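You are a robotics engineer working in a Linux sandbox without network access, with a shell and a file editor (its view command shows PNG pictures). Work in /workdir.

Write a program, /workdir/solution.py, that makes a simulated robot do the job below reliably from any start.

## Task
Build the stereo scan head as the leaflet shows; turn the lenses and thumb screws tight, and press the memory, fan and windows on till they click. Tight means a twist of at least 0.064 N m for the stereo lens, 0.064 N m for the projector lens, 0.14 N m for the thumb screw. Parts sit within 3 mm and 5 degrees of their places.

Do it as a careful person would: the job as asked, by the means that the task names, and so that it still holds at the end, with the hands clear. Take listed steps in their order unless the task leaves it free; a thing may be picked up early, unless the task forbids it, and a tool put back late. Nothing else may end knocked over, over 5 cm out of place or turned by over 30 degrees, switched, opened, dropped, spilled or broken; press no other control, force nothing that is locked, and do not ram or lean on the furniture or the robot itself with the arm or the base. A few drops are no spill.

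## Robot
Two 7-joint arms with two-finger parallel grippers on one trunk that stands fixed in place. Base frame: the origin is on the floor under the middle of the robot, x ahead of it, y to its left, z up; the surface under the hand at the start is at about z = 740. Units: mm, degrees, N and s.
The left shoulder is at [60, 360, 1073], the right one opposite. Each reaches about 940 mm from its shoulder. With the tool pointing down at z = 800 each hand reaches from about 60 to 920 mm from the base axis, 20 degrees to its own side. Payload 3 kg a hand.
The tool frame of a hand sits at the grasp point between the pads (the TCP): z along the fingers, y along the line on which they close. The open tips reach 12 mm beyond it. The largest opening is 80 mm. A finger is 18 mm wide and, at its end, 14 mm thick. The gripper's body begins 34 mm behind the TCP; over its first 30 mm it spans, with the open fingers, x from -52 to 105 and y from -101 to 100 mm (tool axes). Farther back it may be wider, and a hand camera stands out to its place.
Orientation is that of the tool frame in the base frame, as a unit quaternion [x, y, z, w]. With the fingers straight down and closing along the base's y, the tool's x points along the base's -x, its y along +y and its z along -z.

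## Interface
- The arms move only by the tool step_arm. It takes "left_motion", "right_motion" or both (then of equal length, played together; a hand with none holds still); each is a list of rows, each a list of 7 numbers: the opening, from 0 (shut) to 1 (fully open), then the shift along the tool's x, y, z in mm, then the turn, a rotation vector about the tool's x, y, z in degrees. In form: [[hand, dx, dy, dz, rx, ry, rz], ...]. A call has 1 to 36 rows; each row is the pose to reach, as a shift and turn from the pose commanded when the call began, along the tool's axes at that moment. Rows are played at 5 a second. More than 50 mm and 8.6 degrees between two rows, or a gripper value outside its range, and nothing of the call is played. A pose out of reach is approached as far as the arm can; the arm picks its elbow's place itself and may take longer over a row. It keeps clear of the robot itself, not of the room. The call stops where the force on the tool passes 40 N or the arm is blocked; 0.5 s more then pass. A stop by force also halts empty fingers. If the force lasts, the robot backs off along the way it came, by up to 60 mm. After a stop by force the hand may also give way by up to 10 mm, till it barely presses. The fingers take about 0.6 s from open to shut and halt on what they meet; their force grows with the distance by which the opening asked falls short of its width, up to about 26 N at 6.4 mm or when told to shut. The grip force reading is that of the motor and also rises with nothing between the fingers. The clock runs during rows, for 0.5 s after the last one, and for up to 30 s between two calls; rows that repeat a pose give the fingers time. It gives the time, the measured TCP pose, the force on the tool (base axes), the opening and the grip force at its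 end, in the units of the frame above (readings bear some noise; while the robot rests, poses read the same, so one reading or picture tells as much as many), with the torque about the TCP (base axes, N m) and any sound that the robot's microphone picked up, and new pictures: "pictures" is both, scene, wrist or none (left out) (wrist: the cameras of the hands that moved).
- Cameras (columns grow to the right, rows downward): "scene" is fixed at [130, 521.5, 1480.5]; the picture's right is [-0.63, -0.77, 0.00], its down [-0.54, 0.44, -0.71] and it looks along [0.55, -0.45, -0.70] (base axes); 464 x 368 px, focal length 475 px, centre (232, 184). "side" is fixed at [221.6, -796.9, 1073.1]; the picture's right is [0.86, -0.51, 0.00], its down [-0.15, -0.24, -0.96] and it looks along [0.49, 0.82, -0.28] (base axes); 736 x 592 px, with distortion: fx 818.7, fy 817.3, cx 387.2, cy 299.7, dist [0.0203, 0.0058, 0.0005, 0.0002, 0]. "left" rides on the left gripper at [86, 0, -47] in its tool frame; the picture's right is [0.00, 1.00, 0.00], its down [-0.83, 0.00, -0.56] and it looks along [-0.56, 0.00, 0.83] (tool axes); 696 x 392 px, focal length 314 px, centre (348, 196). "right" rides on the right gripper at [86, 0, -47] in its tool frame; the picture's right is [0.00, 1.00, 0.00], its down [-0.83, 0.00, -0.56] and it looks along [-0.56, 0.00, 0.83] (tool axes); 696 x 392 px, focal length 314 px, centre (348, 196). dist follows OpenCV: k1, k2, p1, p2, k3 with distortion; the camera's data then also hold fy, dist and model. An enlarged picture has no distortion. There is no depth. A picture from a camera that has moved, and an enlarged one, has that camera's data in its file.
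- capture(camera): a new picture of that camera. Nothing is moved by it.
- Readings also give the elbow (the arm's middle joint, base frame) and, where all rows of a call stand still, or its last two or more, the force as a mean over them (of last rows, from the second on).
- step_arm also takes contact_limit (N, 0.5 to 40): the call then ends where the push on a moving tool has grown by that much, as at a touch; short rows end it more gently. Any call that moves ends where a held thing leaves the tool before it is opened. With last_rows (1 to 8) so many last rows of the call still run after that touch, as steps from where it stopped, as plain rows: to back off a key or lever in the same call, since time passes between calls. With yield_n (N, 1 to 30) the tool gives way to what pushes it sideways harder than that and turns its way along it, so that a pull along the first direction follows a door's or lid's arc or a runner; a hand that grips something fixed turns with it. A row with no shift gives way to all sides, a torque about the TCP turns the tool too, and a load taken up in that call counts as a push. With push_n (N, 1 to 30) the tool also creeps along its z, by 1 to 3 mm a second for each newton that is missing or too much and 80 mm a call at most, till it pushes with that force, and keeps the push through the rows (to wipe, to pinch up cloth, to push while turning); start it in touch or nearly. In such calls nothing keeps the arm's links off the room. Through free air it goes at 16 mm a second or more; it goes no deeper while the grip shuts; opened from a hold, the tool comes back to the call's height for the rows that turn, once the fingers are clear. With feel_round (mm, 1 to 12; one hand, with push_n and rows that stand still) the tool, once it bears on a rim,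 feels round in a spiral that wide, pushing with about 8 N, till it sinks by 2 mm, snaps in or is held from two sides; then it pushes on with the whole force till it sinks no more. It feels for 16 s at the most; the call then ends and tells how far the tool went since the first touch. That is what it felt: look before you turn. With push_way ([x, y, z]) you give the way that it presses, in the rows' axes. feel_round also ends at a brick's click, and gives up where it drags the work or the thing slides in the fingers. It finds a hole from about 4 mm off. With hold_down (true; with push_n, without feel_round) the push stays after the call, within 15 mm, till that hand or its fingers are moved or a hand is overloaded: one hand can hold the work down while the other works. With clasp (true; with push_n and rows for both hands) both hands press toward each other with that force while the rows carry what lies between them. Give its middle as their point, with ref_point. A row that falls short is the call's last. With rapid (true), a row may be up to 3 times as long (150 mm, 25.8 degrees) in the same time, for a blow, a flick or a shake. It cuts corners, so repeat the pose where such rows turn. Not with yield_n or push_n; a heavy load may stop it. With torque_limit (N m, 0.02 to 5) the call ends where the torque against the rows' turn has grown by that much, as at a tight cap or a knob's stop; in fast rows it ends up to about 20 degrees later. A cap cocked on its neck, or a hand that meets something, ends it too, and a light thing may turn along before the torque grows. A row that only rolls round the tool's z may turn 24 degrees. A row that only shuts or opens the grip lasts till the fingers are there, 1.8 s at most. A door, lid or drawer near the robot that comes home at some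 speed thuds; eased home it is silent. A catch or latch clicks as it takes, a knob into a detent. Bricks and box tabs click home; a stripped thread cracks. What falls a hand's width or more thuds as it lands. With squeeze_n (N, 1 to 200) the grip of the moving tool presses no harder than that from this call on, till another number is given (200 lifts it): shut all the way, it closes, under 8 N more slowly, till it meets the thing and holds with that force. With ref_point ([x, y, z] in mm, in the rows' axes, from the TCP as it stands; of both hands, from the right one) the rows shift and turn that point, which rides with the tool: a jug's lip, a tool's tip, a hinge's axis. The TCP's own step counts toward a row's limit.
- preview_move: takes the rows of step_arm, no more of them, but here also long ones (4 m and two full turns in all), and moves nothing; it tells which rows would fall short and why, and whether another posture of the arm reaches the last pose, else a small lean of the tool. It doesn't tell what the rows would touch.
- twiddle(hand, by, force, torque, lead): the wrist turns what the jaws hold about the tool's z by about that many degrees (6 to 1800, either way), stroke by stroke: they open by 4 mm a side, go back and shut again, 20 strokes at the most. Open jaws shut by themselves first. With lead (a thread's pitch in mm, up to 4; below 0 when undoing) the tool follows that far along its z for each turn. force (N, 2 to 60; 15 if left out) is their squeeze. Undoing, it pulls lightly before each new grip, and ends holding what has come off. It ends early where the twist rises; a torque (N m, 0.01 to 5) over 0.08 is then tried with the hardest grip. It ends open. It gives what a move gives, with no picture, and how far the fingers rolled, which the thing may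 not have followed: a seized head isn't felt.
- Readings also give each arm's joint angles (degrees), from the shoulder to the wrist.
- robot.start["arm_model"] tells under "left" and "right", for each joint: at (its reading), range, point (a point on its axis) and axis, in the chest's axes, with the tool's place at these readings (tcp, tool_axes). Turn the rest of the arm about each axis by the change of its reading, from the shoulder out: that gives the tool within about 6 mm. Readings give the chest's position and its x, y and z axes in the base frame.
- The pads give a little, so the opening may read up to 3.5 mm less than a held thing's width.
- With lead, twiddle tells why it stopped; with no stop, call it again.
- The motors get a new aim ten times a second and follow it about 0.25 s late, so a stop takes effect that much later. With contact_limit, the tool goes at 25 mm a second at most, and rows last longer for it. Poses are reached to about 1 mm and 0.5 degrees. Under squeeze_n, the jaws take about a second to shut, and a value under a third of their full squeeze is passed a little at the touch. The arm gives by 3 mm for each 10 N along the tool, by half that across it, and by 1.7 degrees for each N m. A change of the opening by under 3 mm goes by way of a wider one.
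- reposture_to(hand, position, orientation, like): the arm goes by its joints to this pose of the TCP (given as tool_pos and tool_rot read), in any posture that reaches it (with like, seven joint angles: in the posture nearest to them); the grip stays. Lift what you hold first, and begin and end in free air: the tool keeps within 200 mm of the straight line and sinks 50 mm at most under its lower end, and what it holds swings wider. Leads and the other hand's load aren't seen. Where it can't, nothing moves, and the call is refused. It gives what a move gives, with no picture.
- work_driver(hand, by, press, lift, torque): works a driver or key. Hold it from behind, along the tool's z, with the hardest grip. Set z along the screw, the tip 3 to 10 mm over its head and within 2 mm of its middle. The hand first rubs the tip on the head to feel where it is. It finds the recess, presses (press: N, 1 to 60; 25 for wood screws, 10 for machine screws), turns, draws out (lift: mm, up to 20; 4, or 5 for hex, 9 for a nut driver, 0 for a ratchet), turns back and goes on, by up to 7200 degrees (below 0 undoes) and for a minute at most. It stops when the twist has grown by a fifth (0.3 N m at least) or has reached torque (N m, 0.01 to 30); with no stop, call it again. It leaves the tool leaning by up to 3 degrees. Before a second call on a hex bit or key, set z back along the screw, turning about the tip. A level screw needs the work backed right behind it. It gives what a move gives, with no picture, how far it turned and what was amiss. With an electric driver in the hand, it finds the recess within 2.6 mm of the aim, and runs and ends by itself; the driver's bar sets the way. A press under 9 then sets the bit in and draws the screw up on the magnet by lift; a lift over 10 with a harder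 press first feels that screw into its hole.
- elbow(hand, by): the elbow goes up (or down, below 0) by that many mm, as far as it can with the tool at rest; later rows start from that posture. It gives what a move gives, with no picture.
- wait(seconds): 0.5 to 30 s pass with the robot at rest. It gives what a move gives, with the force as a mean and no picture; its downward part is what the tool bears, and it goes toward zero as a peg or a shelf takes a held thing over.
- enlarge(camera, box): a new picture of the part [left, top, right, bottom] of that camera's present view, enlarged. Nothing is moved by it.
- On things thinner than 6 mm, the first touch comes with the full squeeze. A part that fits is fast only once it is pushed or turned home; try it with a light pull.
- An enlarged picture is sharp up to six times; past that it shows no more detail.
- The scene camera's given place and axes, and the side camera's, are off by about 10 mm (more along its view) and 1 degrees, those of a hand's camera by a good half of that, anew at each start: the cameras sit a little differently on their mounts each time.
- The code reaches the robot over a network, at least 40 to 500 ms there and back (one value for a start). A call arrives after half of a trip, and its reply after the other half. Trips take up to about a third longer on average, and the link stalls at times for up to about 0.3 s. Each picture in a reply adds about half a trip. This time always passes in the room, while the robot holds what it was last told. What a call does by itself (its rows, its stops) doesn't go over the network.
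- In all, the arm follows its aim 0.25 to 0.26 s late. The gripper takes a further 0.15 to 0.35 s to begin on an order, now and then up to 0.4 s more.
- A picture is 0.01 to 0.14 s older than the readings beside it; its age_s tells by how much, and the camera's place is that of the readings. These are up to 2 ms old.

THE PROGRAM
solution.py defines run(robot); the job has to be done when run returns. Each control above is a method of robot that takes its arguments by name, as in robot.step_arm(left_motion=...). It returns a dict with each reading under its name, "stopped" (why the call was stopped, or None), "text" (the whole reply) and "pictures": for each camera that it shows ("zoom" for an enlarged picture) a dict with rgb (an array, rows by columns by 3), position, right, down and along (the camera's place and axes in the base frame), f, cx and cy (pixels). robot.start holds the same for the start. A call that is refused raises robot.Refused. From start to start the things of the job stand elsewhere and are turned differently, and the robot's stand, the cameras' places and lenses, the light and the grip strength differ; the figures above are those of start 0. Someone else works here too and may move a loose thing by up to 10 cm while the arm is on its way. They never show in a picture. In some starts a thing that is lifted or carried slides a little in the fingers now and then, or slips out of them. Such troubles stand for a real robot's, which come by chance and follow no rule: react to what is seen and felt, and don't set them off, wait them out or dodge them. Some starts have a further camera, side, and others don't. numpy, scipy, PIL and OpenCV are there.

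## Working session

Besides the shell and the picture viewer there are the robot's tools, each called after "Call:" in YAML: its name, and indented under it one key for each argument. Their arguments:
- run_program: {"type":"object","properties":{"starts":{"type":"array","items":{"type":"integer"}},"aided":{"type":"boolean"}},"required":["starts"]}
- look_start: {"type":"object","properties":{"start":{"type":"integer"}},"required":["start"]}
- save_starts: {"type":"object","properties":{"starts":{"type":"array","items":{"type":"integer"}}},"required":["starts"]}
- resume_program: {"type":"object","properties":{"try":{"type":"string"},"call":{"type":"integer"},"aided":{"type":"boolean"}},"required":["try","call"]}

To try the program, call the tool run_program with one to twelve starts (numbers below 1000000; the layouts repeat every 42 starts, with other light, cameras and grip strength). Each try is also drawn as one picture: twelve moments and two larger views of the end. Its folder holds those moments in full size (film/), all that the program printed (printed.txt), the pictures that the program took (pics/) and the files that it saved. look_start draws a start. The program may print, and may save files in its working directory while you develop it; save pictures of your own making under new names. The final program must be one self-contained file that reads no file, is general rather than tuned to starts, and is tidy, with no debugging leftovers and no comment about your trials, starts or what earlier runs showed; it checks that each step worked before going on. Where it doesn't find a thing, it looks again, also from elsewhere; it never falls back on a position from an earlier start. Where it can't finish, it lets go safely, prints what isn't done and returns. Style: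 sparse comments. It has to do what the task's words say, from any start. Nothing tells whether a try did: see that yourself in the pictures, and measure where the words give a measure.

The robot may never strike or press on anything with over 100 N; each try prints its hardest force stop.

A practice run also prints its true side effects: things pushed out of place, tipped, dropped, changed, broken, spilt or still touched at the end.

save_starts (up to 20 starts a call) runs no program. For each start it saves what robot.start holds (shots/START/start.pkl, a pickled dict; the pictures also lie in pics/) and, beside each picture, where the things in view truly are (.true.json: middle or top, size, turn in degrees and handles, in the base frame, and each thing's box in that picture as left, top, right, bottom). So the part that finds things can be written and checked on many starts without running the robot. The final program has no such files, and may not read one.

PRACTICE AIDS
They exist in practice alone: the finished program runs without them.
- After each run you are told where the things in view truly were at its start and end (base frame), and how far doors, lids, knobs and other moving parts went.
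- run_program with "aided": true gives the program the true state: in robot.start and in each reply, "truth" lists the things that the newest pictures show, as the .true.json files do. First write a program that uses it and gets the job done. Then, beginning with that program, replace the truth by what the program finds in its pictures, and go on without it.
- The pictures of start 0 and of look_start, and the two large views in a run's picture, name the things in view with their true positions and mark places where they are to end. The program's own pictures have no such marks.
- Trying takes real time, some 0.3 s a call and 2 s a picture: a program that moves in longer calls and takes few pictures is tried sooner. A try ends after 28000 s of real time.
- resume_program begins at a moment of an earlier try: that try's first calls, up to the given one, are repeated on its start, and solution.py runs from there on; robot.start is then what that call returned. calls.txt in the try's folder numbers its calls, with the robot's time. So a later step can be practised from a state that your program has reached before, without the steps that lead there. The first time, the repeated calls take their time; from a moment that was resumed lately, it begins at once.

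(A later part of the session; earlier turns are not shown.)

```bash
cd /workdir; cat src/f_job.py
```

```text
# ---------------------------------------------------------------- the job

Step = collections.namedtuple('Step', 'name kind base u entry rest seat click twist')

# A part goes on its base at u along it. Its foot enters at the level `entry`, comes to `rest` under a light
# push and ends at `seat`, clicked home or turned tight.
STEPS = [Step(*s) for s in (
    ('board', BOARD, 'chassis', -62, 31, 25, 25, False, 0),
    ('heat sink', SINK, 'board', -13, 11, 3.1, 3.1, False, 0),
    ('memory', MEMORY, 'board', 22, 9.3, 6.8, 1.6, True, 0),
    ('fan', FAN, 'heat sink', 0, 20, 17, 16, True, 0),
    ('projector', PROJECTOR, 'chassis', 18, 23, 16, 16, False, 0),
    ('left camera', CAMERA, 'chassis', -125, 23, 16, 16, False, 0),
    ('right camera', CAMERA, 'chassis', 125, 23, 16, 16, False, 0),
    ('slide', SLIDE, 'projector', 0, 30, 23.5, 23.5, False, 0),
    ('projector lens', BEAM_LENS, 'projector', 0, 39, 26.4, 24, False, 0.064),
    ('left lens', LENS, 'left camera', 0, 33, 30.2, 28, False, 0.064),
    ('right lens', LENS, 'right camera', 0, 33, 30.2, 28, False, 0.064),
    ('cartridge', CARTRIDGE, 'chassis', 89, 26, 16, 16, False, 0),
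    ('texture camera', TEXTURE, 'chassis', 58, 23, 16, 16, False, 0),
    ('cover', COVER, 'chassis', 0, 28, 16, 16, False, 0),
    ('left screw', SCREW, 'cover', -170, 73, 67, 61, False, 0.14),
    ('right screw', SCREW, 'cover', 170, 73, 67, 61, False, 0.14),
    ('left red window', RED, 'cover', -125, 73, 69.3, 68, True, 0),
    ('white window', WHITE, 'cover', 18, 73, 69.3, 68, True, 0),
    ('green window', GREEN, 'cover', 58, 73, 69.3, 68, True, 0),
    ('right red window', RED, 'cover', 125, 73, 69.3, 68, True, 0))]

# Kind, how many, and the side on which they are laid out (0: either).
KIT = ((COVER, 1, 0), (FULL_RACK, 1, 1), (BOARD, 1, 1), (SINK, 1, 1), (FAN, 1, 1), (RED, 2, 1), (GREEN, 1, 1), (WHITE, 1, 1),
       (PROJECTOR, 1, -1), (CAMERA, 2, -1), (TEXTURE, 1, -1), (CARTRIDGE, 1, -1), (SLIDE, 1, -1), (LENS, 2, -1), (BEAM_LENS, 1, -1))

# The left hand's place, yaw and pitch for the first pictures; the right hand mirrors them.
SURVEY = ((540, 270, 1000, 0, 0), (690, 350, 970, -90, 0), (690, 110, 915, -90, -10), (620, 70, 915, 0, 15),
          (690, 110, 915, 75, 0), (680, 150, 930, 75, -28), (740, 200, 940, 0, 0), (650, 110, 1000, 0, 25))

# Places over which to look for a thing that is missing.
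STATIONS = np.array([(x, k * y, TABLE + 15) for x, y in ((600, 140), (600, 400), (820, 130), (800, 400), (620, 620)) for k in (1, -1)])

PAD_PLANE = turn([90, 0, 0])
PITCH = 0.9  # of the threads


class Bench:
    """Where things are, and moving the hands among them."""

    def __init__(self, robot):
        self.arms = [Arm(robot, 'left'), Arm(robot, 'right')]
        self.things, self.named, self.astray = [], {}, False
        self.leaflet = self.cover_spot = self.target = None

    def obstacles(self, *left_out):
        return Obstacles([t for t in self.things if t not in left_out], self.leaflet)

    def blockers(self, near, subjects):
        return [(t.T, t.kind.solids) for t in self.things if t not in subjects and distance(t.T, near) < t.kind.radius + 150]

    def loose(self, kind):
        return [t for t in self.things if t.kind is kind and t not in self.named.values()]

    def vacant(self, T):
        return 460 < T[0, 3] < 960 and not any(t.covers(T[:3, 3]) for t in self.things)

    def park(self, arm):
        home = hand_pose((480, 430 * arm.sign, 1030), 0)
        if np.linalg.norm(arm.aim[:3, 3] - home[:3, 3]) > 20:
            arm.move(arm.lifted(arm.aim, 900), home, speed=48)
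        if arm.wound():
            arm.unwind()

    def make_way(self, arm):
        for other in self.arms:
            if other is not arm or arm.wound():
                self.park(other)

    def ways_across(self, arm, goal):
        """Paths to over the goal, the lowest first. A load is rather taken round a thing than high over it."""
        lowest = max(arm.aim[2, 3], goal[2, 3])
        for level in np.arange(lowest, max(lowest, 960) + 1, 10):
            start, end = (arm.lifted(T, level) for T in (arm.aim, goal))
            yield start, end
            if arm.held and distance(start, end) > 100:
                line, aside = arm.between(start, end, 10), np.cross(unit((end - start)[:3, 3]), [0, 0, 1])
                detours = (pose(*by * aside) @ line[int(t * len(line))] for by in (40, -40, 80, -80) for t in (0.5, 0.75))
                yield from ((start, via, end) for via in detours if via[0, 3] > 560 and arm.reaches(via))
        yield start, end

    def travel(self, arm, goal, opening=None):
        """Up, across and down, just high enough to clear everything, even if the load should sag."""
        points = hand_skin(round(max(arm.width, opening or 0)))
        if arm.held:
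            points = np.r_[points, apply(inv(arm.at) @ raised(arm.held.T, -20), arm.held.kind.skin)]
        obstacles = self.obstacles(arm.held)
        for attempt in range(2):
            for path in self.ways_across(arm, goal):
                swept = [apply(T, points) for A, B in zip(path, path[1:]) for T in arm.between(A, B, 10)]
                if obstacles.clearance(np.array(swept)).min() > 14:
                    break
            if arm.move((path[0], 25), *path[1:], (goal, 20), speed=22 if arm.held else 40, opening=opening):
                return
            self.park(arm)
        raise Trouble('the way is blocked')

    def look(self, arm, target=None, radius=0.0, subjects=()):
        view = arm.look(target, radius)
        view.blockers += self.blockers(arm.at, subjects)
        return view

    def look_at(self, arm, thing, margin=18):
        return self.look(arm, thing.middle, thing.kind.radius + margin, [thing])

    def vantage(self, arm, thing, wish):
        """The wished pose of the hand, or else one from which the neighbours hide less of the thing."""
        points, blockers, obstacles = apply(thing.T, thing.kind.skin), self.blockers(thing.T, [thing]), self.obstacles()
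        above = [hand_pose(thing.middle + [0, 0, 110], yaw_of(wish @ DOWN) + yaw) @ pose(-x) for yaw in range(0, 360, 45) for x in (20, 50)]
        poses = [wish] + [H for H, cost in zip(above, stance_cost(arm, above, 80, obstacles)) if cost < 2]
        return max(poses, key=lambda H: min(0.75, unhidden(points, apply(H, CAMERA_AT), blockers).mean()))

    def viewpoints(self, point, span, pitches):
        """An arm and three poses from which its camera, `span` away, sees the point from different sides."""
        arm, obstacles = self.arms[int(point[1] < 0)], self.obstacles()
        for tried in (pitches, (5, 20, 35)):
            poses = [hand_pose(point, yaw, pitch) @ pose(*-(CAMERA_AT + span * CAMERA_WAY)) for yaw in range(0, 360, 30) for pitch in tried]
            poses = [H for H, cost in zip(poses, stance_cost(arm, poses, 80, obstacles) + awkward(arm, poses)) if cost < 2.5]
            if len(poses) > 3:
                break
        ball, blockers = point + patch([-8, 8], [-8, 8], [0, 8]), self.blockers(pose(*point), ())
        worth = np.array([0.1 + unhidden(ball, apply(H, CAMERA_AT), blockers).mean() - abs(arm.wrist_turn(H)) / 2000 for H in poses])
        ways, chosen = np.array([H[:3, :3] @ CAMERA_WAY for H in poses]), []
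        for _ in range(min(3, len(poses))):
            chosen.append(worth.argmax())
            worth = worth * np.minimum(np.linalg.norm(ways - ways[chosen[-1]], axis=1), 0.9)
        return arm, sorted((poses[i] for i in chosen), key=arm.wrist_turn, reverse=bool(arm.wrist_turn(arm.at) > 0))

    def look_round(self, point, radius=None, span=260):
        """Three views of the point: close ones, `radius` wide, or else wide ones from above."""
        arm, poses = self.viewpoints(point, *((170, (-20, 0, 20)) if radius else (span, (-20, -5))))
        self.make_way(arm)
        views = []
        for H in poses:
            self.travel(arm, H, opening=80)
            views.append(self.look(arm, point if radius else None, radius))
        return views

    def survey(self):
        views = {}
        for arm in self.arms:
            self.park(arm)
        for arm in self.arms:
            s = arm.sign
            views[s] = []
            for x, y, z, yaw, pitch in SURVEY:
                arm.move(hand_pose((x, y * s, z), yaw * s, pitch))
                views[s].append(arm.look())
            self.park(arm)
            found = find(CHASSIS, views[s][:1], TABLE) or find(CHASSIS, views[s], TABLE)
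            if not found:
                raise Trouble('the chassis is nowhere to be seen')
            chassis = calibrate(views[s][:-1], found[0][1])
        self.named['chassis'] = Thing(CHASSIS, chassis)
        self.things.append(self.named['chassis'])
        self.leaflet = find_leaflet([views[1][-1], views[-1][-1]])
        for kind, count, side in KIT:
            seen = [views[side][i] for i in (0, 1, 6)] if side else views[-1][:-1]
            for score, T in find(kind, seen, TABLE, lambda T: self.vacant(T) and T[1, 3] * side >= 0)[:count]:
                if score > 0.38:
                    self.enter(kind, T)
        for kind, count, side in KIT:
            for _ in range(count - len(self.loose(RACK if kind is FULL_RACK else kind))):
                self.seek(kind, pose(650 if side else 840, 250 * side, TABLE, -90))

    def enter(self, kind, T):
        if kind is FULL_RACK:
            self.things += [Thing(RACK, T), Thing(MEMORY, T @ pose(z=18))] + [Thing(SCREW, T @ pose(u, 0, 6.2)) for u in (-36, -76)]
        else:
            self.things.append(Thing(kind, T))

    def examine(self, kind, point, last):
        """Looks closely at the point, and enters the thing if it is there. Tells whether it was."""
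        for _ in range(2):
            views = self.look_round(point, kind.radius + kind.height / 2 + 14)
            if len(views) < 2:
                break
            middle = (places(kind, views, self.things, self.leaflet, point, 24, 2) or [(0, point)])[0][1]
            T = Sighting(kind, views, middle, self.obstacles()).recognise()
            if T is not None:
                thing = Thing(kind, settled(kind, T))
                if thing.stands and kind.period:
                    thing.T = thing.T @ pose(yaw=kind.period * round(yaw_of(inv(thing.T) @ last) / kind.period))
                if all(np.linalg.norm(t.middle - thing.middle) > 9 or t.kind is not kind for t in self.things):
                    self.things.append(thing)
                    return True
            if np.linalg.norm(middle - point) < 12:
                break
            point = middle
        return False

    def spot_large(self, kind, views, last):
        """Enters the cover or the full rack if the wide views show it. Tells whether they do."""
        for score, T in find(kind, views, TABLE, self.vacant, 90)[:1]:
            note('   spot', kind.name, score, T[:3, 3])
            if score > 0.5:
                self.enter(kind, T)
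                return True
        T = None if kind is FULL_RACK else Sighting(kind, views, last[:3, 3], self.obstacles()).follow(raised(last, -40), 90, 40)
        if T is not None:
            self.enter(kind, settled(kind, T))
        return T is not None

    def seek(self, kind, last):
        """Looks for a thing round its last pose, then all over the table."""
        near, tried = Thing(kind, last).middle, []
        for centre in [np.array([*near[:2], TABLE + 15])] + sorted(STATIONS, key=lambda s: np.linalg.norm(s - near)):
            views = self.look_round(centre, span=330 if kind is COVER else 260)
            if not views:
                continue
            if kind in (COVER, FULL_RACK):
                if self.spot_large(kind, views, last):
                    return
                continue
            for score, point in places(kind, views, self.things, self.leaflet, centre, 240, 6):
                note('   place', kind.name, score, point)
                if all(np.linalg.norm(point - p) > 20 for p in tried):
                    tried.append(point)
                    if self.examine(kind, point, last):
                        return
        raise Trouble(f'the {kind.name} is nowhere to be seen')

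    def follow_rack(self):
        """Finds the rack anew, and with it what stands in it. Tells whether it had moved."""
        rack, = self.loose(RACK)
        load = [t for t in self.things if t is rack or t.kind in RACKED and tilt_of(t.T) < 1 and rack.covers(t.middle)]
        self.things = [t for t in self.things if t not in load]
        views = self.look_round(rack.middle)
        self.things += load
        starts = (search(RACK.model, rack.T @ pose(yaw=yaw), views, 120, 4.0) for yaw in range(-40, 41, 5))
        T, score = max((settle(RACK, T, views, 5, 5) for T in starts), key=lambda found: found[1])
        note('   rack', score, T[:3, 3], yaw_of(T), rack.T[:3, 3], yaw_of(rack.T))
        shift = T @ inv(rack.T)
        if score < 0.45 or distance(T, rack.T) < 4 and abs(yaw_of(shift)) < 4:
            return False
        for thing in load:
            thing.T = shift @ thing.T
        return True

    def relocate(self):
        """Finds the chassis anew, and with it all that is on it."""
        arm, chassis = self.arms[1], self.named['chassis']
        body = self.named.get('cover', chassis)
        self.make_way(arm)
        views = []
        for u in (-90, 90):
            self.travel(arm, hand_pose(apply(chassis.T, [u, -30, 185]), yaw_of(chassis.T) + 90), opening=80)
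            views.append(self.look(arm, subjects=[body]))
        T, score = settle(body.kind, body.T, views, 6, 2)
        if score < 0.45:
            views = self.look_round(body.middle, span=330)
            for view in views:
                view.blockers = view.blockers[:1]
            score, T = max([(score, T)] + find(body.kind, views, body.T[2, 3]), key=lambda found: found[0])
        if score < 0.35:
            raise Trouble('the chassis is nowhere to be seen')
        note('relocate', score, (inv(body.T) @ T)[:2, 3], yaw_of(inv(body.T) @ T))
        self.shift_build(T @ inv(body.T))
        self.astray = False

    def shift_build(self, shift):
        for thing in self.named.values():
            thing.T = shift @ thing.T


class Job(Bench):
    def choose(self, thing, start, goal, pitches=PITCHES):
        obstacles = self.obstacles(thing)
        return cheapest(plan(arm, thing.kind, start, goal, obstacles, pitches) for arm in self.arms)

    def free_spot(self, thing):
        if thing.kind is COVER:
            return self.cover_spot
        others = np.concatenate([apply(t.T, t.kind.skin) for t in self.things if t is not thing])[:, :2]
        spots = patch(np.arange(520, 640, 10), np.arange(-150, 151, 15), [TABLE])
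        room = np.linalg.norm(spots[:, None, :2] - others, axis=-1).min(1)
        return pose(*spots[(np.minimum(room, 125) - 0.05 * np.abs(spots[:, 1])).argmax()])

    def draw_near(self, cover, goal):
        """A plan that draws the cover over the table to within upright reach."""
< truncated lines 287-374 >
...    self.shut_on(thing, way, goal)

    def note_hold(self, arm):
        """Keeps how the camera sees the held thing, so as to tell later whether it has slid."""
        thing = arm.held
        view = self.look_at(arm, thing, 30)
        T = fit(thing.kind.model, thing.T, [view], np.array([2, 2, 0.3, 0.02, 0.02, 0.05]), arm.at @ pose(z=5) @ PAD_PLANE)
        arm.seen = inv(arm.at) @ T if support(thing.kind.model, T, [view])[1] > 0.15 else None
        note('   in hand', support(thing.kind.model, T, [view])[0])

    def drag(self, thing, way):
        arm, shift = way.arm, way.goal @ inv(thing.T)
        self.close_on(thing, way)
        start = raised(arm.aim, 1.5)
        arm.move((start, 2), (shift @ start, 8), contact_limit=12)
        self.release(arm)

    def check_hold(self, arm):
        """Looks whether the held thing has slid down in the fingers, and allows for it. Tells by how much."""
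        if arm.seen is None:
            return 0.0
        thing = arm.held
        view, model, T = self.look_at(arm, thing, 30), thing.kind.model, arm.at @ arm.seen
        drop = max(np.arange(0, 24, 0.7), key=lambda d: support(model, raised(T, -d), [view])[0] - 0.08 * (d > 1.5))
        now = fit(model, raised(T, -drop), [view], np.array([0.05, 0.05, 3, 1e-4, 1e-4, 1e-4]), reaches=(1.0, 0.7))
        drop, score = T[2, 3] - now[2, 3], support(model, now, [view])[0]
        note('   SLID' if drop > 0.9 else '   sag', drop, score)
        if drop > 0.9:
            arm.slid(drop)
        return drop if score > 0.45 else np.inf

    def release(self, arm):
        """Sets the held thing down on what is just below it."""
        thing = arm.held
        arm.press(3, 10)
        arm.press(1, 4)
        arm.let_go(5)
        thing.T = upright(thing.T, TABLE) if tilt_of(thing.T) < 25 else thing.T
        arm.move((backed(arm.aim, 35), 10))

    def put_down(self, arm, goal):
        thing = arm.held
        self.travel(arm, raised(goal, 30) @ inv(arm.hold))
        self.check_hold(arm)
        arm.move((raised(goal, 4) @ inv(arm.hold), 5), contact_limit=4)
        self.release(arm)
        if tilt_of(goal) > 1 or thing.kind in RACKED:
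            self.find_anew(thing)

    def lay_aside(self, arm):
        thing = arm.held
        spot, way = self.free_spot(thing), Plan(0, arm, inv(arm.hold), width=arm.width)
        options = (set_down(thing.kind, way, T, spot, self.obstacles(thing)) for T in (np.eye(4), lying_flat(thing.kind, thing.T)))
        self.put_down(arm, thing.stood if thing.stood is not None else next((w.goal for w in options if w.arm), resting(thing.kind, thing.T, spot)))

    def find_anew(self, thing):
        self.things.remove(thing)
        if thing.kind is COVER or not self.examine(thing.kind, thing.middle, thing.T):
            self.seek(thing.kind, thing.T)

    def hand_over(self, thing, way):
        """The other hand takes the held thing from its top."""
        giver, other, taker = way.arm, way.handover, way.handover.arm
        self.travel(giver, way.goal @ inv(giver.hold))
        views, aside = [self.look_at(giver, thing, 25)], pose(y=70 * taker.sign)
        try:
            far, near = (thing.T @ other.grasp @ pose(z=-back) for back in (80, 40))
            self.travel(taker, aside @ far, other.width + 2 * other.margin)
            for H in (far, near):
                taker.move((H, 15), contact_limit=6)
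                views.append(self.look_at(taker, thing, 25))
                views[-1].blockers.append((giver.at, hand_solids(giver.width)))
            T = Sighting(thing.kind, views, thing.middle, self.obstacles(thing)).follow(thing.T, 14, 12)
            if T is None:
                raise Regrip(f'the {thing.kind.name} is not to be seen in the fingers')
            note('   seen in hand', (inv(thing.T) @ T)[:3, 3], rotvec_of(inv(thing.T) @ T))
            giver.take(thing, inv(giver.at) @ T)
            goal = T @ other.grasp
            if hands_apart(way._replace(grasp=inv(giver.hold)), other) < -0.5:
                raise Regrip(f'the {thing.kind.name} has slid in the fingers')
            if not taker.move((goal @ pose(z=-25), 8), (goal, 4), contact_limit=4):
                raise Regrip('the hands have met')
            taker.home_in(goal, 0.5)
            self.shut_on(thing, other, goal)
        except Trouble as reason:
            taker.let_go()
            self.withdraw(taker)
            raise Regrip(reason)
        giver.let_go()
        self.withdraw(giver)
        self.note_hold(taker)

    def withdraw(self, arm):
        back = arm.aim @ pose(z=-70)
        arm.move((back, 10), (pose(y=70 * arm.sign) @ back, 25))
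        self.park(arm)

    def sight(self, arm, step, spin):
        """From over the place, with the part in hand: the place at its base's foot, as the picture shows it."""
        thing, base = arm.held, self.named[step.base]
        offset = pose(step.u, 0, 0, spin)
        hover = raised(base.T @ offset, 110 if thing.kind is COVER else step.entry + 35)
        self.travel(arm, hover @ inv(arm.hold))
        if self.check_hold(arm) > 6 and thing.kind not in RACKED:
            raise Regrip(f'the {step.name} has slid in the fingers')
        if thing.kind is COVER:
            return base.T @ offset
        view = self.look(arm, apply(base.T @ offset, [0, 0, step.entry]), thing.kind.radius + 30, [base])
        model = base.kind.model
        T = fit(model, search(model, base.T, [view], 3), [view], FLAT * [1, 1, 1, 1, 1, 1e-4 if base.kind.radius > 100 else 1])
        score = support(model, T, [view])[0]
        if score < 0.55 or self.astray:
            T, score = max((T, score + 0.05), settle(base.kind, base.T, [view], 10, 3), key=lambda found: found[1])
            note('   wide sight', score, (inv(base.T) @ T)[:2, 3], yaw_of(inv(base.T) @ T))
        if score < 0.42:
            self.astray = True
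            raise Regrip(f'the {base.kind.name} is not where it was')
        if distance(T, base.T) > 3:
            self.astray = True
            self.shift_build(T @ inv(base.T))
        if step.kind is SLIDE:
            T = T @ pose(yaw=wrap(yaw_of(inv(T) @ self.named['chassis'].T), 180))
        return T @ offset

    def lower_in(self, arm, step, place, spiral):
        """Lets the held part down into its place, feeling for it if need be. Tells whether it went in."""
        def is_in():
            x, y, z = (inv(place) @ arm.held.T)[:3, 3]
            note('   level', np.array([x, y, z - step.rest]), rotvec_of(inv(place) @ arm.held.T))
            return z < step.rest + 1.1 and math.hypot(x, y) < 3.5
        above = raised(place, step.entry + 3) @ inv(arm.hold)
        if arm.move((above, 8), contact_limit=6):
            arm.home_in(above)
        arm.clicked = False
        arm.press(4, int(step.entry - step.rest) + 9, yield_n=1.5)
        if is_in() or self.check_hold(arm) > 0.9 and is_in():
            return True
        arm.press(5, 18, rock=min(2.5, 90 / arm.held.kind.radius), yield_n=1.5)
        if is_in() or not spiral:
            return is_in()
        self.astray = True
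        arm.press(6, 4, feel_round=spiral)
        return is_in() or self.check_hold(arm) > 0.9 and is_in()

    def click(self, arm):
        for force in (8, 14, 20, 26):
            if not arm.clicked:
                arm.press(force, 6)
        if not arm.clicked:
            arm.press(1, 5)
        return arm.clicked

    def run_down(self, arm, start, step):
        """Turns the part in the fingers, stroke by stroke, till its twist has risen at the thread's end. Tells whether it has."""
        due, rolled, width = (step.rest - step.seat) / PITCH * 360, 0, arm.width
        for _ in range(round(2 * due / STROKE) + 4):
            # A weak grip may slip on the head before it reaches the higher torque.
            risen = arm.twiddle(STROKE, 250 * step.twist, 0.2 if rolled < due + 600 else 0.16, PITCH) > 1.1 * step.twist
            rolled += arm.reply['fingers rolled']
            if arm.width < width / 2:
                raise Lost(f'the {step.name} is not in its thread')
            if arm.width < width + 4:
                arm.let_go(5)
            if risen and rolled < 0.6 * due:
                arm.move(start @ pose(yaw=STROKE))
                arm.twiddle(-STROKE, 250 * step.twist, 0.3, -PITCH)
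                rolled, risen = rolled - STROKE, False
            arm.move(start)
            arm.home_in(start, 0.9)
            if risen:
                return True
        return False

    def tighten(self, thing, step, goal):
        """Turns the part, which stands in its thread, till it is tight. Tells whether it is."""
        depth, obstacles = step.rest - step.seat, self.obstacles(thing)
        tips = thing.kind.grip[1] - 0.75 * depth
        way = cheapest(plan_strokes(arm, thing.kind, thing.T, tips, obstacles) for arm in self.arms)
        if not way.arm:
            raise Trouble(f'the {step.name} is out of reach')
        note('   strokes', way.arm.side, way.cost, yaw_of(way.grasp @ DOWN))
        if not self.approach(thing, way):
            return False
        arm, start = way.arm, thing.T @ way.grasp
        self.close_on(thing, way)
        tight = self.run_down(arm, start, step)
        if tight and thing.kind is SCREW:
            arm.play([start] * 5 + arm.between(start, start @ pose(yaw=STROKE), 10), 0)
            arm.let_go(5)
        arm.move((raised(arm.aim, 20), 8), (raised(arm.aim, 45), 15))
        if not tight:
            raise Trouble(f'the {step.name} does not get tight')
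        thing.T = upright(thing.T, goal[2, 3] - depth)
        self.astray |= not self.is_home(arm, thing, step, goal)
        return True

    def is_home(self, arm, thing, step, place):
        """Looks whether the part, let go, sits in its place."""
        view = self.look_at(arm, thing)
        if support(thing.kind.model, thing.T, [view])[1] < 0.15:
            self.travel(arm, self.vantage(arm, thing, arm.aim))
            view = self.look_at(arm, thing)
        thing.T = along_stripes(thing.kind, fit(thing.kind.model, thing.T, [view]), view)
        off = 0 if not thing.kind.period else abs(wrap(yaw_of(inv(place) @ thing.T), thing.kind.period))
        note('   left', (inv(place) @ thing.T)[:2, 3], off, support(thing.kind.model, thing.T, [view])[0])
        return support(thing.kind.model, thing.T, [view])[0] > 0.45 and distance(place, thing.T) < 3 and off < (2 if thing.kind is SLIDE else 4.5)

    def leave(self, arm, step, place):
        """Lets go of the part in its place. Tells whether the step is done."""
        thing = arm.held
        arm.press(1, 5)
        arm.let_go()
        thing.T = upright(thing.T, place[2, 3] + (step.rest if step.twist else step.seat))
        arm.move((raised(arm.aim, 20), 8), (raised(arm.aim, 45), 15))
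        return not step.twist and (self.is_home(arm, thing, step, place) or step.click)

    def insert(self, arm, step, spin):
        """Puts the held part in. Tells whether the step is done."""
        for spiral in (0,) if step.kind is COVER else (0, 2, 4):
            place = self.sight(arm, step, spin)
            if self.lower_in(arm, step, place, spiral) and (not step.click or self.click(arm)):
                return self.leave(arm, step, place)
            arm.lift(15)
        raise Regrip(f'the {step.name} does not go in')

    def carry(self, thing, way, step, goal):
        """Carries out the plan. Tells whether that has finished the step."""
        home = thing.kind is step.kind and np.linalg.norm(((way.handover or way).goal - goal)[:3, 3]) < 1
        if thing.stands and thing.T[2, 3] < TABLE + 1 and thing.kind not in RACKED:
            thing.stood = thing.T
            self.cover_spot = thing.T if thing.kind is COVER else self.cover_spot
            if thing.kind is COVER and not home and abs(way.grasp[0, 3]) + 200 * abs(way.grasp[2, 1]) > 20:
                return self.drag(thing, way)
        self.close_on(thing, way)
        self.note_hold(way.arm)
        try:
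            way.arm.lift(25)
        except Stuck:
            if not (home and step.click and distance(thing.T, goal) < 3):
                raise
            way.arm.press(20, 6)
            return self.leave(way.arm, step, raised(goal, -step.rest))
        try:
            if way.handover:
                self.hand_over(thing, way)
                way = way.handover
            return self.insert(way.arm, step, yaw_of(inv(goal) @ way.goal)) if home else self.put_down(way.arm, way.goal)
        except Regrip as reason:
            note('REGRIP', reason)
            self.lay_aside(way.arm)

    def advance(self, thing, step, goal):
        """Makes the next move for the step. Tells whether that has finished it."""
        self.target = thing
        if step.twist and tilt_of(thing.T) < 10 and distance(thing.T, goal) < 5 and thing.T[2, 3] < goal[2, 3] + 4:
            thing.T = upright(thing.T, goal[2, 3])
            return self.tighten(thing, step, goal)
        self.target, way = self.route(thing, goal)
        note(step.name, '/', self.target.kind.name, 'handover' if way.handover else 'final' if distance(way.goal, goal) < 1 else 'relay', way.arm.side, way.cost, way.grasp[:3, 3], lean_and_yaw(self.target.T @ way.grasp), way.margin, way.width, way.loose)
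        return self.approach(self.target, way) and self.carry(self.target, way, step, goal)

    def recover(self, thing, reason):
        """Draws the hands back and finds the thing that has got away."""
        for arm in self.arms:
            if arm.at[2, 3] < 1000:
                arm.let_go(4)
                arm.move((backed(arm.aim, 40), 10))
        if not (isinstance(reason, Missing) and thing.kind in RACKED and self.follow_rack()):
            self.things.remove(thing)
            self.seek(thing.kind, thing.T)

    def fit_part(self, step):
        def rank(thing):
            far = thing.stands * distance(thing.T, goal)
            return self.choose(thing, thing.T, goal).cost if thing.kind is SCREW and far > 5 else far

        self.astray |= step.kind is COVER
        for attempt in range(16):
            if self.astray:
                self.relocate()
            goal = self.named[step.base].T @ pose(step.u, 0, step.rest)
            thing = min(self.loose(step.kind), key=rank)
            try:
                if self.advance(thing, step, goal):
                    self.named[step.name] = thing
                    return
            except Lost as reason:
                note('LOST', reason)
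                self.recover(self.target, reason)
        raise Trouble(f'the {step.name} does not get into its place')

    def finish(self):
        """Sets down whatever is held, and draws both hands clear."""
        for arm in self.arms:
            with contextlib.suppress(Trouble):
                if arm.held:
                    self.lay_aside(arm)
            with contextlib.suppress(Trouble):
                self.park(arm)
```

```bash
cd /workdir; sed -n 280,380p src/f_job.py; cat src/g_run.py; cat dev/x_run.py
```

```text
        others = np.concatenate([apply(t.T, t.kind.skin) for t in self.things if t is not thing])[:, :2]
        spots = patch(np.arange(520, 640, 10), np.arange(-150, 151, 15), [TABLE])
        room = np.linalg.norm(spots[:, None, :2] - others, axis=-1).min(1)
        return pose(*spots[(np.minimum(room, 125) - 0.05 * np.abs(spots[:, 1])).argmax()])

    def draw_near(self, cover, goal):
        """A plan that draws the cover over the table to within upright reach."""
        obstacles, middle = self.obstacles(cover), grasp_pose(COVER, 0, 55, 0)
        way = cheapest(plan_stretch(arm, cover.T, obstacles) for arm in self.arms)
        spots = [pose(-dx, dy) @ cover.T for dx in range(0, 121, 10) for dy in range(-160, 161, 20)]
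        spots.sort(key=lambda T: 0.05 * distance(T, cover.T) - min(15, max(a.spare_reach(T @ middle) for a in self.arms)))
        for T in spots if way.arm else ():
            swept = np.array([apply(raised(cover.T + t * (T - cover.T), 18), COVER.skin) for t in np.linspace(0.2, 1, 9)])
            if (way.arm.reaches(T @ way.grasp, 12) and (obstacles.clearance(swept) > np.linspace(5, 17, 9)).all()
                    and stance_cost(way.arm, [T @ way.grasp], 76, obstacles) < 5 and self.choose(cover, T, goal).cost < 6):
                return way._replace(goal=T)
        return NO_PLAN

    def route_upright(self, thing, goal):
        """A plan that takes the thing to its goal, or else to a place on the table from which that is easier."""
        direct = self.choose(thing, thing.T, goal)
        if thing.kind in RACKED or direct.arm and tilt_of(direct.grasp) > 179:
            return direct
        if thing.kind is COVER:
            return direct if direct.cost < 3 else cheapest([self.draw_near(thing, goal), direct._replace(cost=direct.cost + 20)])
        best, total = direct, direct.cost - 2.5
        for yaw in {yaw_of(goal), yaw_of(thing.T)} if thing.kind.period else (0,):
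            spot = self.free_spot(thing) @ pose(yaw=yaw)
            onward = self.choose(thing, spot, goal).cost
            first = self.choose(thing, thing.T, spot) if onward < total else NO_PLAN
            if first.arm and onward + first.cost / 4 < total:
                best, total = first, onward + first.cost / 4
        return best

    def route(self, thing, goal):
        """The next move: this thing, or else a neighbour that is in the way, and its plan."""
        way = self.route_upright(thing, goal) if thing.stands else NO_PLAN
        if not way.arm:
            way = rescue(thing.kind, thing.T, self.arms, goal, self.free_spot(thing), self.obstacles(thing))
        if way.arm:
            return thing, way
        near = [t for t in self.things if t.stands and t.kind.grip and t.kind not in (*RACKED, COVER) and t is not thing and t not in self.named.values()]
        for other in sorted(near, key=lambda t: distance(t.T, thing.T))[:3]:
            way = self.choose(other, other.T, self.free_spot(other) @ pose(yaw=yaw_of(other.T)))
            if way.arm and distance(other.T, thing.T) < 130:
                return other, way
        raise Trouble(f'there is no way to grip the {thing.kind.name}')

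    def approach(self, thing, way):
        """Goes over the thing and looks. Tells whether it lies as the plan took it to."""
        arm, kind, before = way.arm, thing.kind, thing.T
        self.make_way(arm)
        over, opening = backed(thing.T @ way.grasp, 45), min(80, way.width + 2 * way.margin)
        stands = [self.vantage(arm, thing, over)]
        if kind is MEMORY and thing.stands:
            stands.insert(0, raised(over, 15) @ pose(y=50 * np.sign(over[:2, 1] @ (arm.shoulder - thing.middle)[:2])))
        views = []
        for H in stands:
            self.travel(arm, H, opening)
            views.append(self.look_at(arm, thing))
        if thing.stands:
            T, score = settle(kind, thing.T, views, *((10, 3) if kind is COVER else (5, 8)))
            thing.T = along_stripes(kind, T, views[-1])
        else:
            T = fit(LIKENESS[kind].model, thing.T, views)
            note('   still there', LIKENESS[kind].score(T, views), distance(T, thing.T))
            score = LIKENESS[kind].score(T, views) - 0.15 if distance(T, thing.T) < 4 else 0
        if score < 0.45:
            thing.T = before
            raise Missing(f'the {kind.name} is not where it was')
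        if distance(before, thing.T) > 3 or abs(wrap(yaw_of(thing.T) - yaw_of(before))) > 5:
            return False
        if H is not over:
            self.travel(arm, over)
        return True

    def shut_on(self, thing, way, goal):
        arm = way.arm
        arm.grip(0)
        if not max(0 if way.loose else way.width - 4, 0.25 * way.width, 1.2) < arm.width < way.width + 3:
            raise Lost(f'the {thing.kind.name} is not gripped')
        dx, _, dz = (inv(goal) @ arm.at)[:3, 3]
        arm.take(thing, inv(way.grasp @ pose(dx, 0, dz)))

    def close_on(self, thing, way):
        arm, goal = way.arm, thing.T @ way.grasp
        thin = apply(thing.T, thing.kind.skin)[:, 2].max() - apply(goal, hand_skin(0))[:, 2].min() < 4
        stop = raised(goal, 2 * thin)
        if not arm.move((backed(stop, 22), 10), (stop, 5), contact_limit=8) and np.linalg.norm((arm.at - stop)[:3, 3]) > 2.5:
            raise Lost(f'the fingers met something at the {thing.kind.name}')
        if not arm.reply['stopped']:
            arm.home_in(stop, 0.5)
        if thin:
            arm.press(1.5, 9)
        self.shut_on(thing, way, goal)

    def note_hold(self, arm):
        """Keeps how the camera sees the held thing, so as to tell later whether it has slid."""
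        thing = arm.held
        view = self.look_at(arm, thing, 30)
        T = fit(thing.kind.model, thing.T, [view], np.array([2, 2, 0.3, 0.02, 0.02, 0.05]), arm.at @ pose(z=5) @ PAD_PLANE)


def run(robot):
    job = Job(robot)
    try:
        job.survey()
        for step in STEPS:
            job.fit_part(step)
    except (Trouble, robot.Refused) as reason:
        print(f'Stopped, because {reason}. Not done:', ', '.join(step.name for step in STEPS if step.name not in job.named))
    job.finish()
import pickle, base64, time, traceback, zlib
np.set_printoptions(precision=2, suppress=True, linewidth=200)
LOG = open('log.txt', 'w')
def note(*a):
    print(*['%.2f' % x if isinstance(x, float) else x for x in a], file=LOG, flush=True)
class Spy:
    def __init__(self, robot, n=0):
        self._r, self.start, self.n = robot, robot.start, n
        self.Refused = robot.Refused
    def __getattr__(self, name):
        f = getattr(self._r, name)
        def call(**k):
            r = f(**k); self.n += 1
            side = k.get('hand') or k.get('camera') or ('left' if 'left_motion' in k else 'right')
            opts = {a: b for a, b in k.items() if 'motion' not in a and a not in ('hand', 'camera', 'push_way', 'box')}
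            rows = k.get(side + '_motion')
            words = [l for l in r['text'].split('\n') if l and not any(l.startswith(p) for p in ('left joints', 'right joints', 'clock', 'left_', 'right_', 'chest', 'truth'))] if name not in ('enlarge', 'capture') else []
            if side + '_tool_pos' in r and name not in ('enlarge', 'capture'):
                note('   #%d %s %s %s %s t=%.0f j=%s p=%s F=%s M=%.3f g=%.0f w=%.1f %s' % (self.n, name, side[0], len(rows) if rows else '', opts or '', r['clock'], ','.join('%.0f' % j for j in r[side + '_joint angles']), np.array(r[side + '_tool_pos']),
                     np.array(r[side + '_wrist_force']), r[side + '_wrist_torque'][2], r[side + '_gripper_force'], r[side + '_width'], ' | '.join(words)[:700]))
            return r
        return call
_init = View.__init__
VIEWS = []
def _keep(self, picture, mount, blockers=()):
    _init(self, picture, mount, blockers); self.picture = picture; self.no = SPY.n; VIEWS.extend([] if WATCH else [self])
View.__init__ = _keep
_sure = Sighting.sure
def _shown(self, T):
    out = _sure(self, T); ims = []
    for v in self.views:
        a = v.picture['rgb'][:, :, ::-1].copy()
        for p in Edges(self.look.model, T, v).uv: cv2.circle(a, tuple(int(x) for x in np.round(p * 16)), 14, (255, 0, 255), -1, cv2.LINE_AA, 4)
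        for q in np.linspace(0, 1, 20): cv2.circle(a, tuple(int(x) for x in v.project(apply(T, [0, 0, self.kind.height + 8 * q]))), 2, (0, 255, 255), -1)
        h, w = a.shape[:2]; ims.append(cv2.resize(a[:, (w - h) // 2:(w + h) // 2] if self.kind.radius < 100 else a, (260, 260), interpolation=cv2.INTER_AREA))
    cv2.imwrite('s%03d.jpg' % SPY.n, np.hstack(ims))
    pickle.dump((self.kind.name, [(v.picture, v.mount, v.blockers) for v in self.views], self.point, T), open('s%03d.pkl' % SPY.n, 'wb'))
    note('   picture s%03d' % SPY.n, 'accepted' if out is not None else 'rejected')
    return out
Sighting.sure = _shown
_seek = Bench.seek
def _saved_seek(self, kind, last):
    if WATCH: self.lost = (kind.name, last); save(self, 'seek')
    return _seek(self, kind, last)
Bench.seek = _saved_seek
_route = Job.route
def _saved_route(self, thing, goal):
    if not thing.stands: save(self, 'route')
    return _route(self, thing, goal)
Job.route = _saved_route
_fit = fit
def fit(model, T, views, *a, **k):
    out = _fit(model, T, views, *a, **k)
    if WATCH and any(x.model is model for x in KINDS.values()):
        v = views[-1]
        name = [n for n, x in globals().items() if isinstance(x, Kind) and x.model is model]
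        d = inv(T) @ out
        note('      fit #%d' % v.no, name, 'moved', d[:3, 3], rotvec_of(d), 'support %.2f %.2f' % support(model, out, views))
        if not hasattr(v, 'drawn'): v.drawn = v.picture['rgb'][:, :, ::-1].copy()
        for p in Edges(model, out, v).uv:
            cv2.circle(v.drawn, tuple(int(x) for x in np.round(p * 16)), 14, (255, 0, 255), -1, cv2.LINE_AA, 4)
        cv2.imwrite('v%03d.jpg' % v.no, v.drawn)
        v.fits = getattr(v, 'fits', []) + [(name, T, out)]
        pickle.dump((v.picture, v.mount, v.blockers, v.fits), open('v%03d.pkl' % v.no, 'wb'))
    return out
WATCH = False
KINDS = {n: x for n, x in list(globals().items()) if isinstance(x, Kind)}
def save(job, label):
    name = lambda k: [n for n, x in KINDS.items() if x is k][0]
    S = dict(n=SPY.n, things=[(name(t.kind), {k: v for k, v in vars(t).items() if k != 'kind'}) for t in job.things], named={k: job.things.index(t) for k, t in job.named.items()},
             arms=[{k: v for k, v in vars(a).items() if k not in ('robot', 'reply', 'held')} for a in job.arms], other={k: v for k, v in vars(job).items() if k not in ('robot', 'arms', 'things', 'named', 'sight', 'target') and not callable(v)})
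    pickle.dump(S, open('ck_%03d.pkl' % SPY.n, 'wb'))
    note('== checkpoint', label, 'call', SPY.n)
def restore(job, S):
    for n, d in S['things']:
        t = Thing(KINDS[n], d['T']); vars(t).update(d); job.things.append(t)
    job.named = {k: job.things[i] for k, i in S['named'].items()}
    for a, d in zip(job.arms, S['arms']): vars(a).update(d)
    vars(job).update(S['other']); SPY.n = S['n']
def run(robot):
    global SPY, WATCH
    SPY = Spy(robot)
    job = Job(SPY)
    job.lost = None
    try:
        if STATE: restore(job, pickle.loads(zlib.decompress(base64.b64decode(STATE))))
        else:
            job.survey()
            for t in job.things: note(t.kind.name, t.T[:3, 3], yaw_of(t.T))
            note('leaflet', job.leaflet[:3, 3], yaw_of(job.leaflet))
            save(job, 'survey')
            pickle.dump([(v.picture, v.mount, v.blockers) for v in VIEWS], open('survey.pkl', 'wb'))
        WATCH = True
        if STATE and job.lost and SEEK: job.seek([k for k in KINDS.values() if k.name == job.lost[0]][0], job.lost[-1])
        if 'experiment' in globals(): return experiment(job)
        for step in STEPS[:LAST]:
            if step.name not in job.named:
                job.fit_part(step); save(job, step.name)
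        job.finish()
    except Exception as e:
        note(traceback.format_exc()); print(len(job.named), repr(e)[:150])
```

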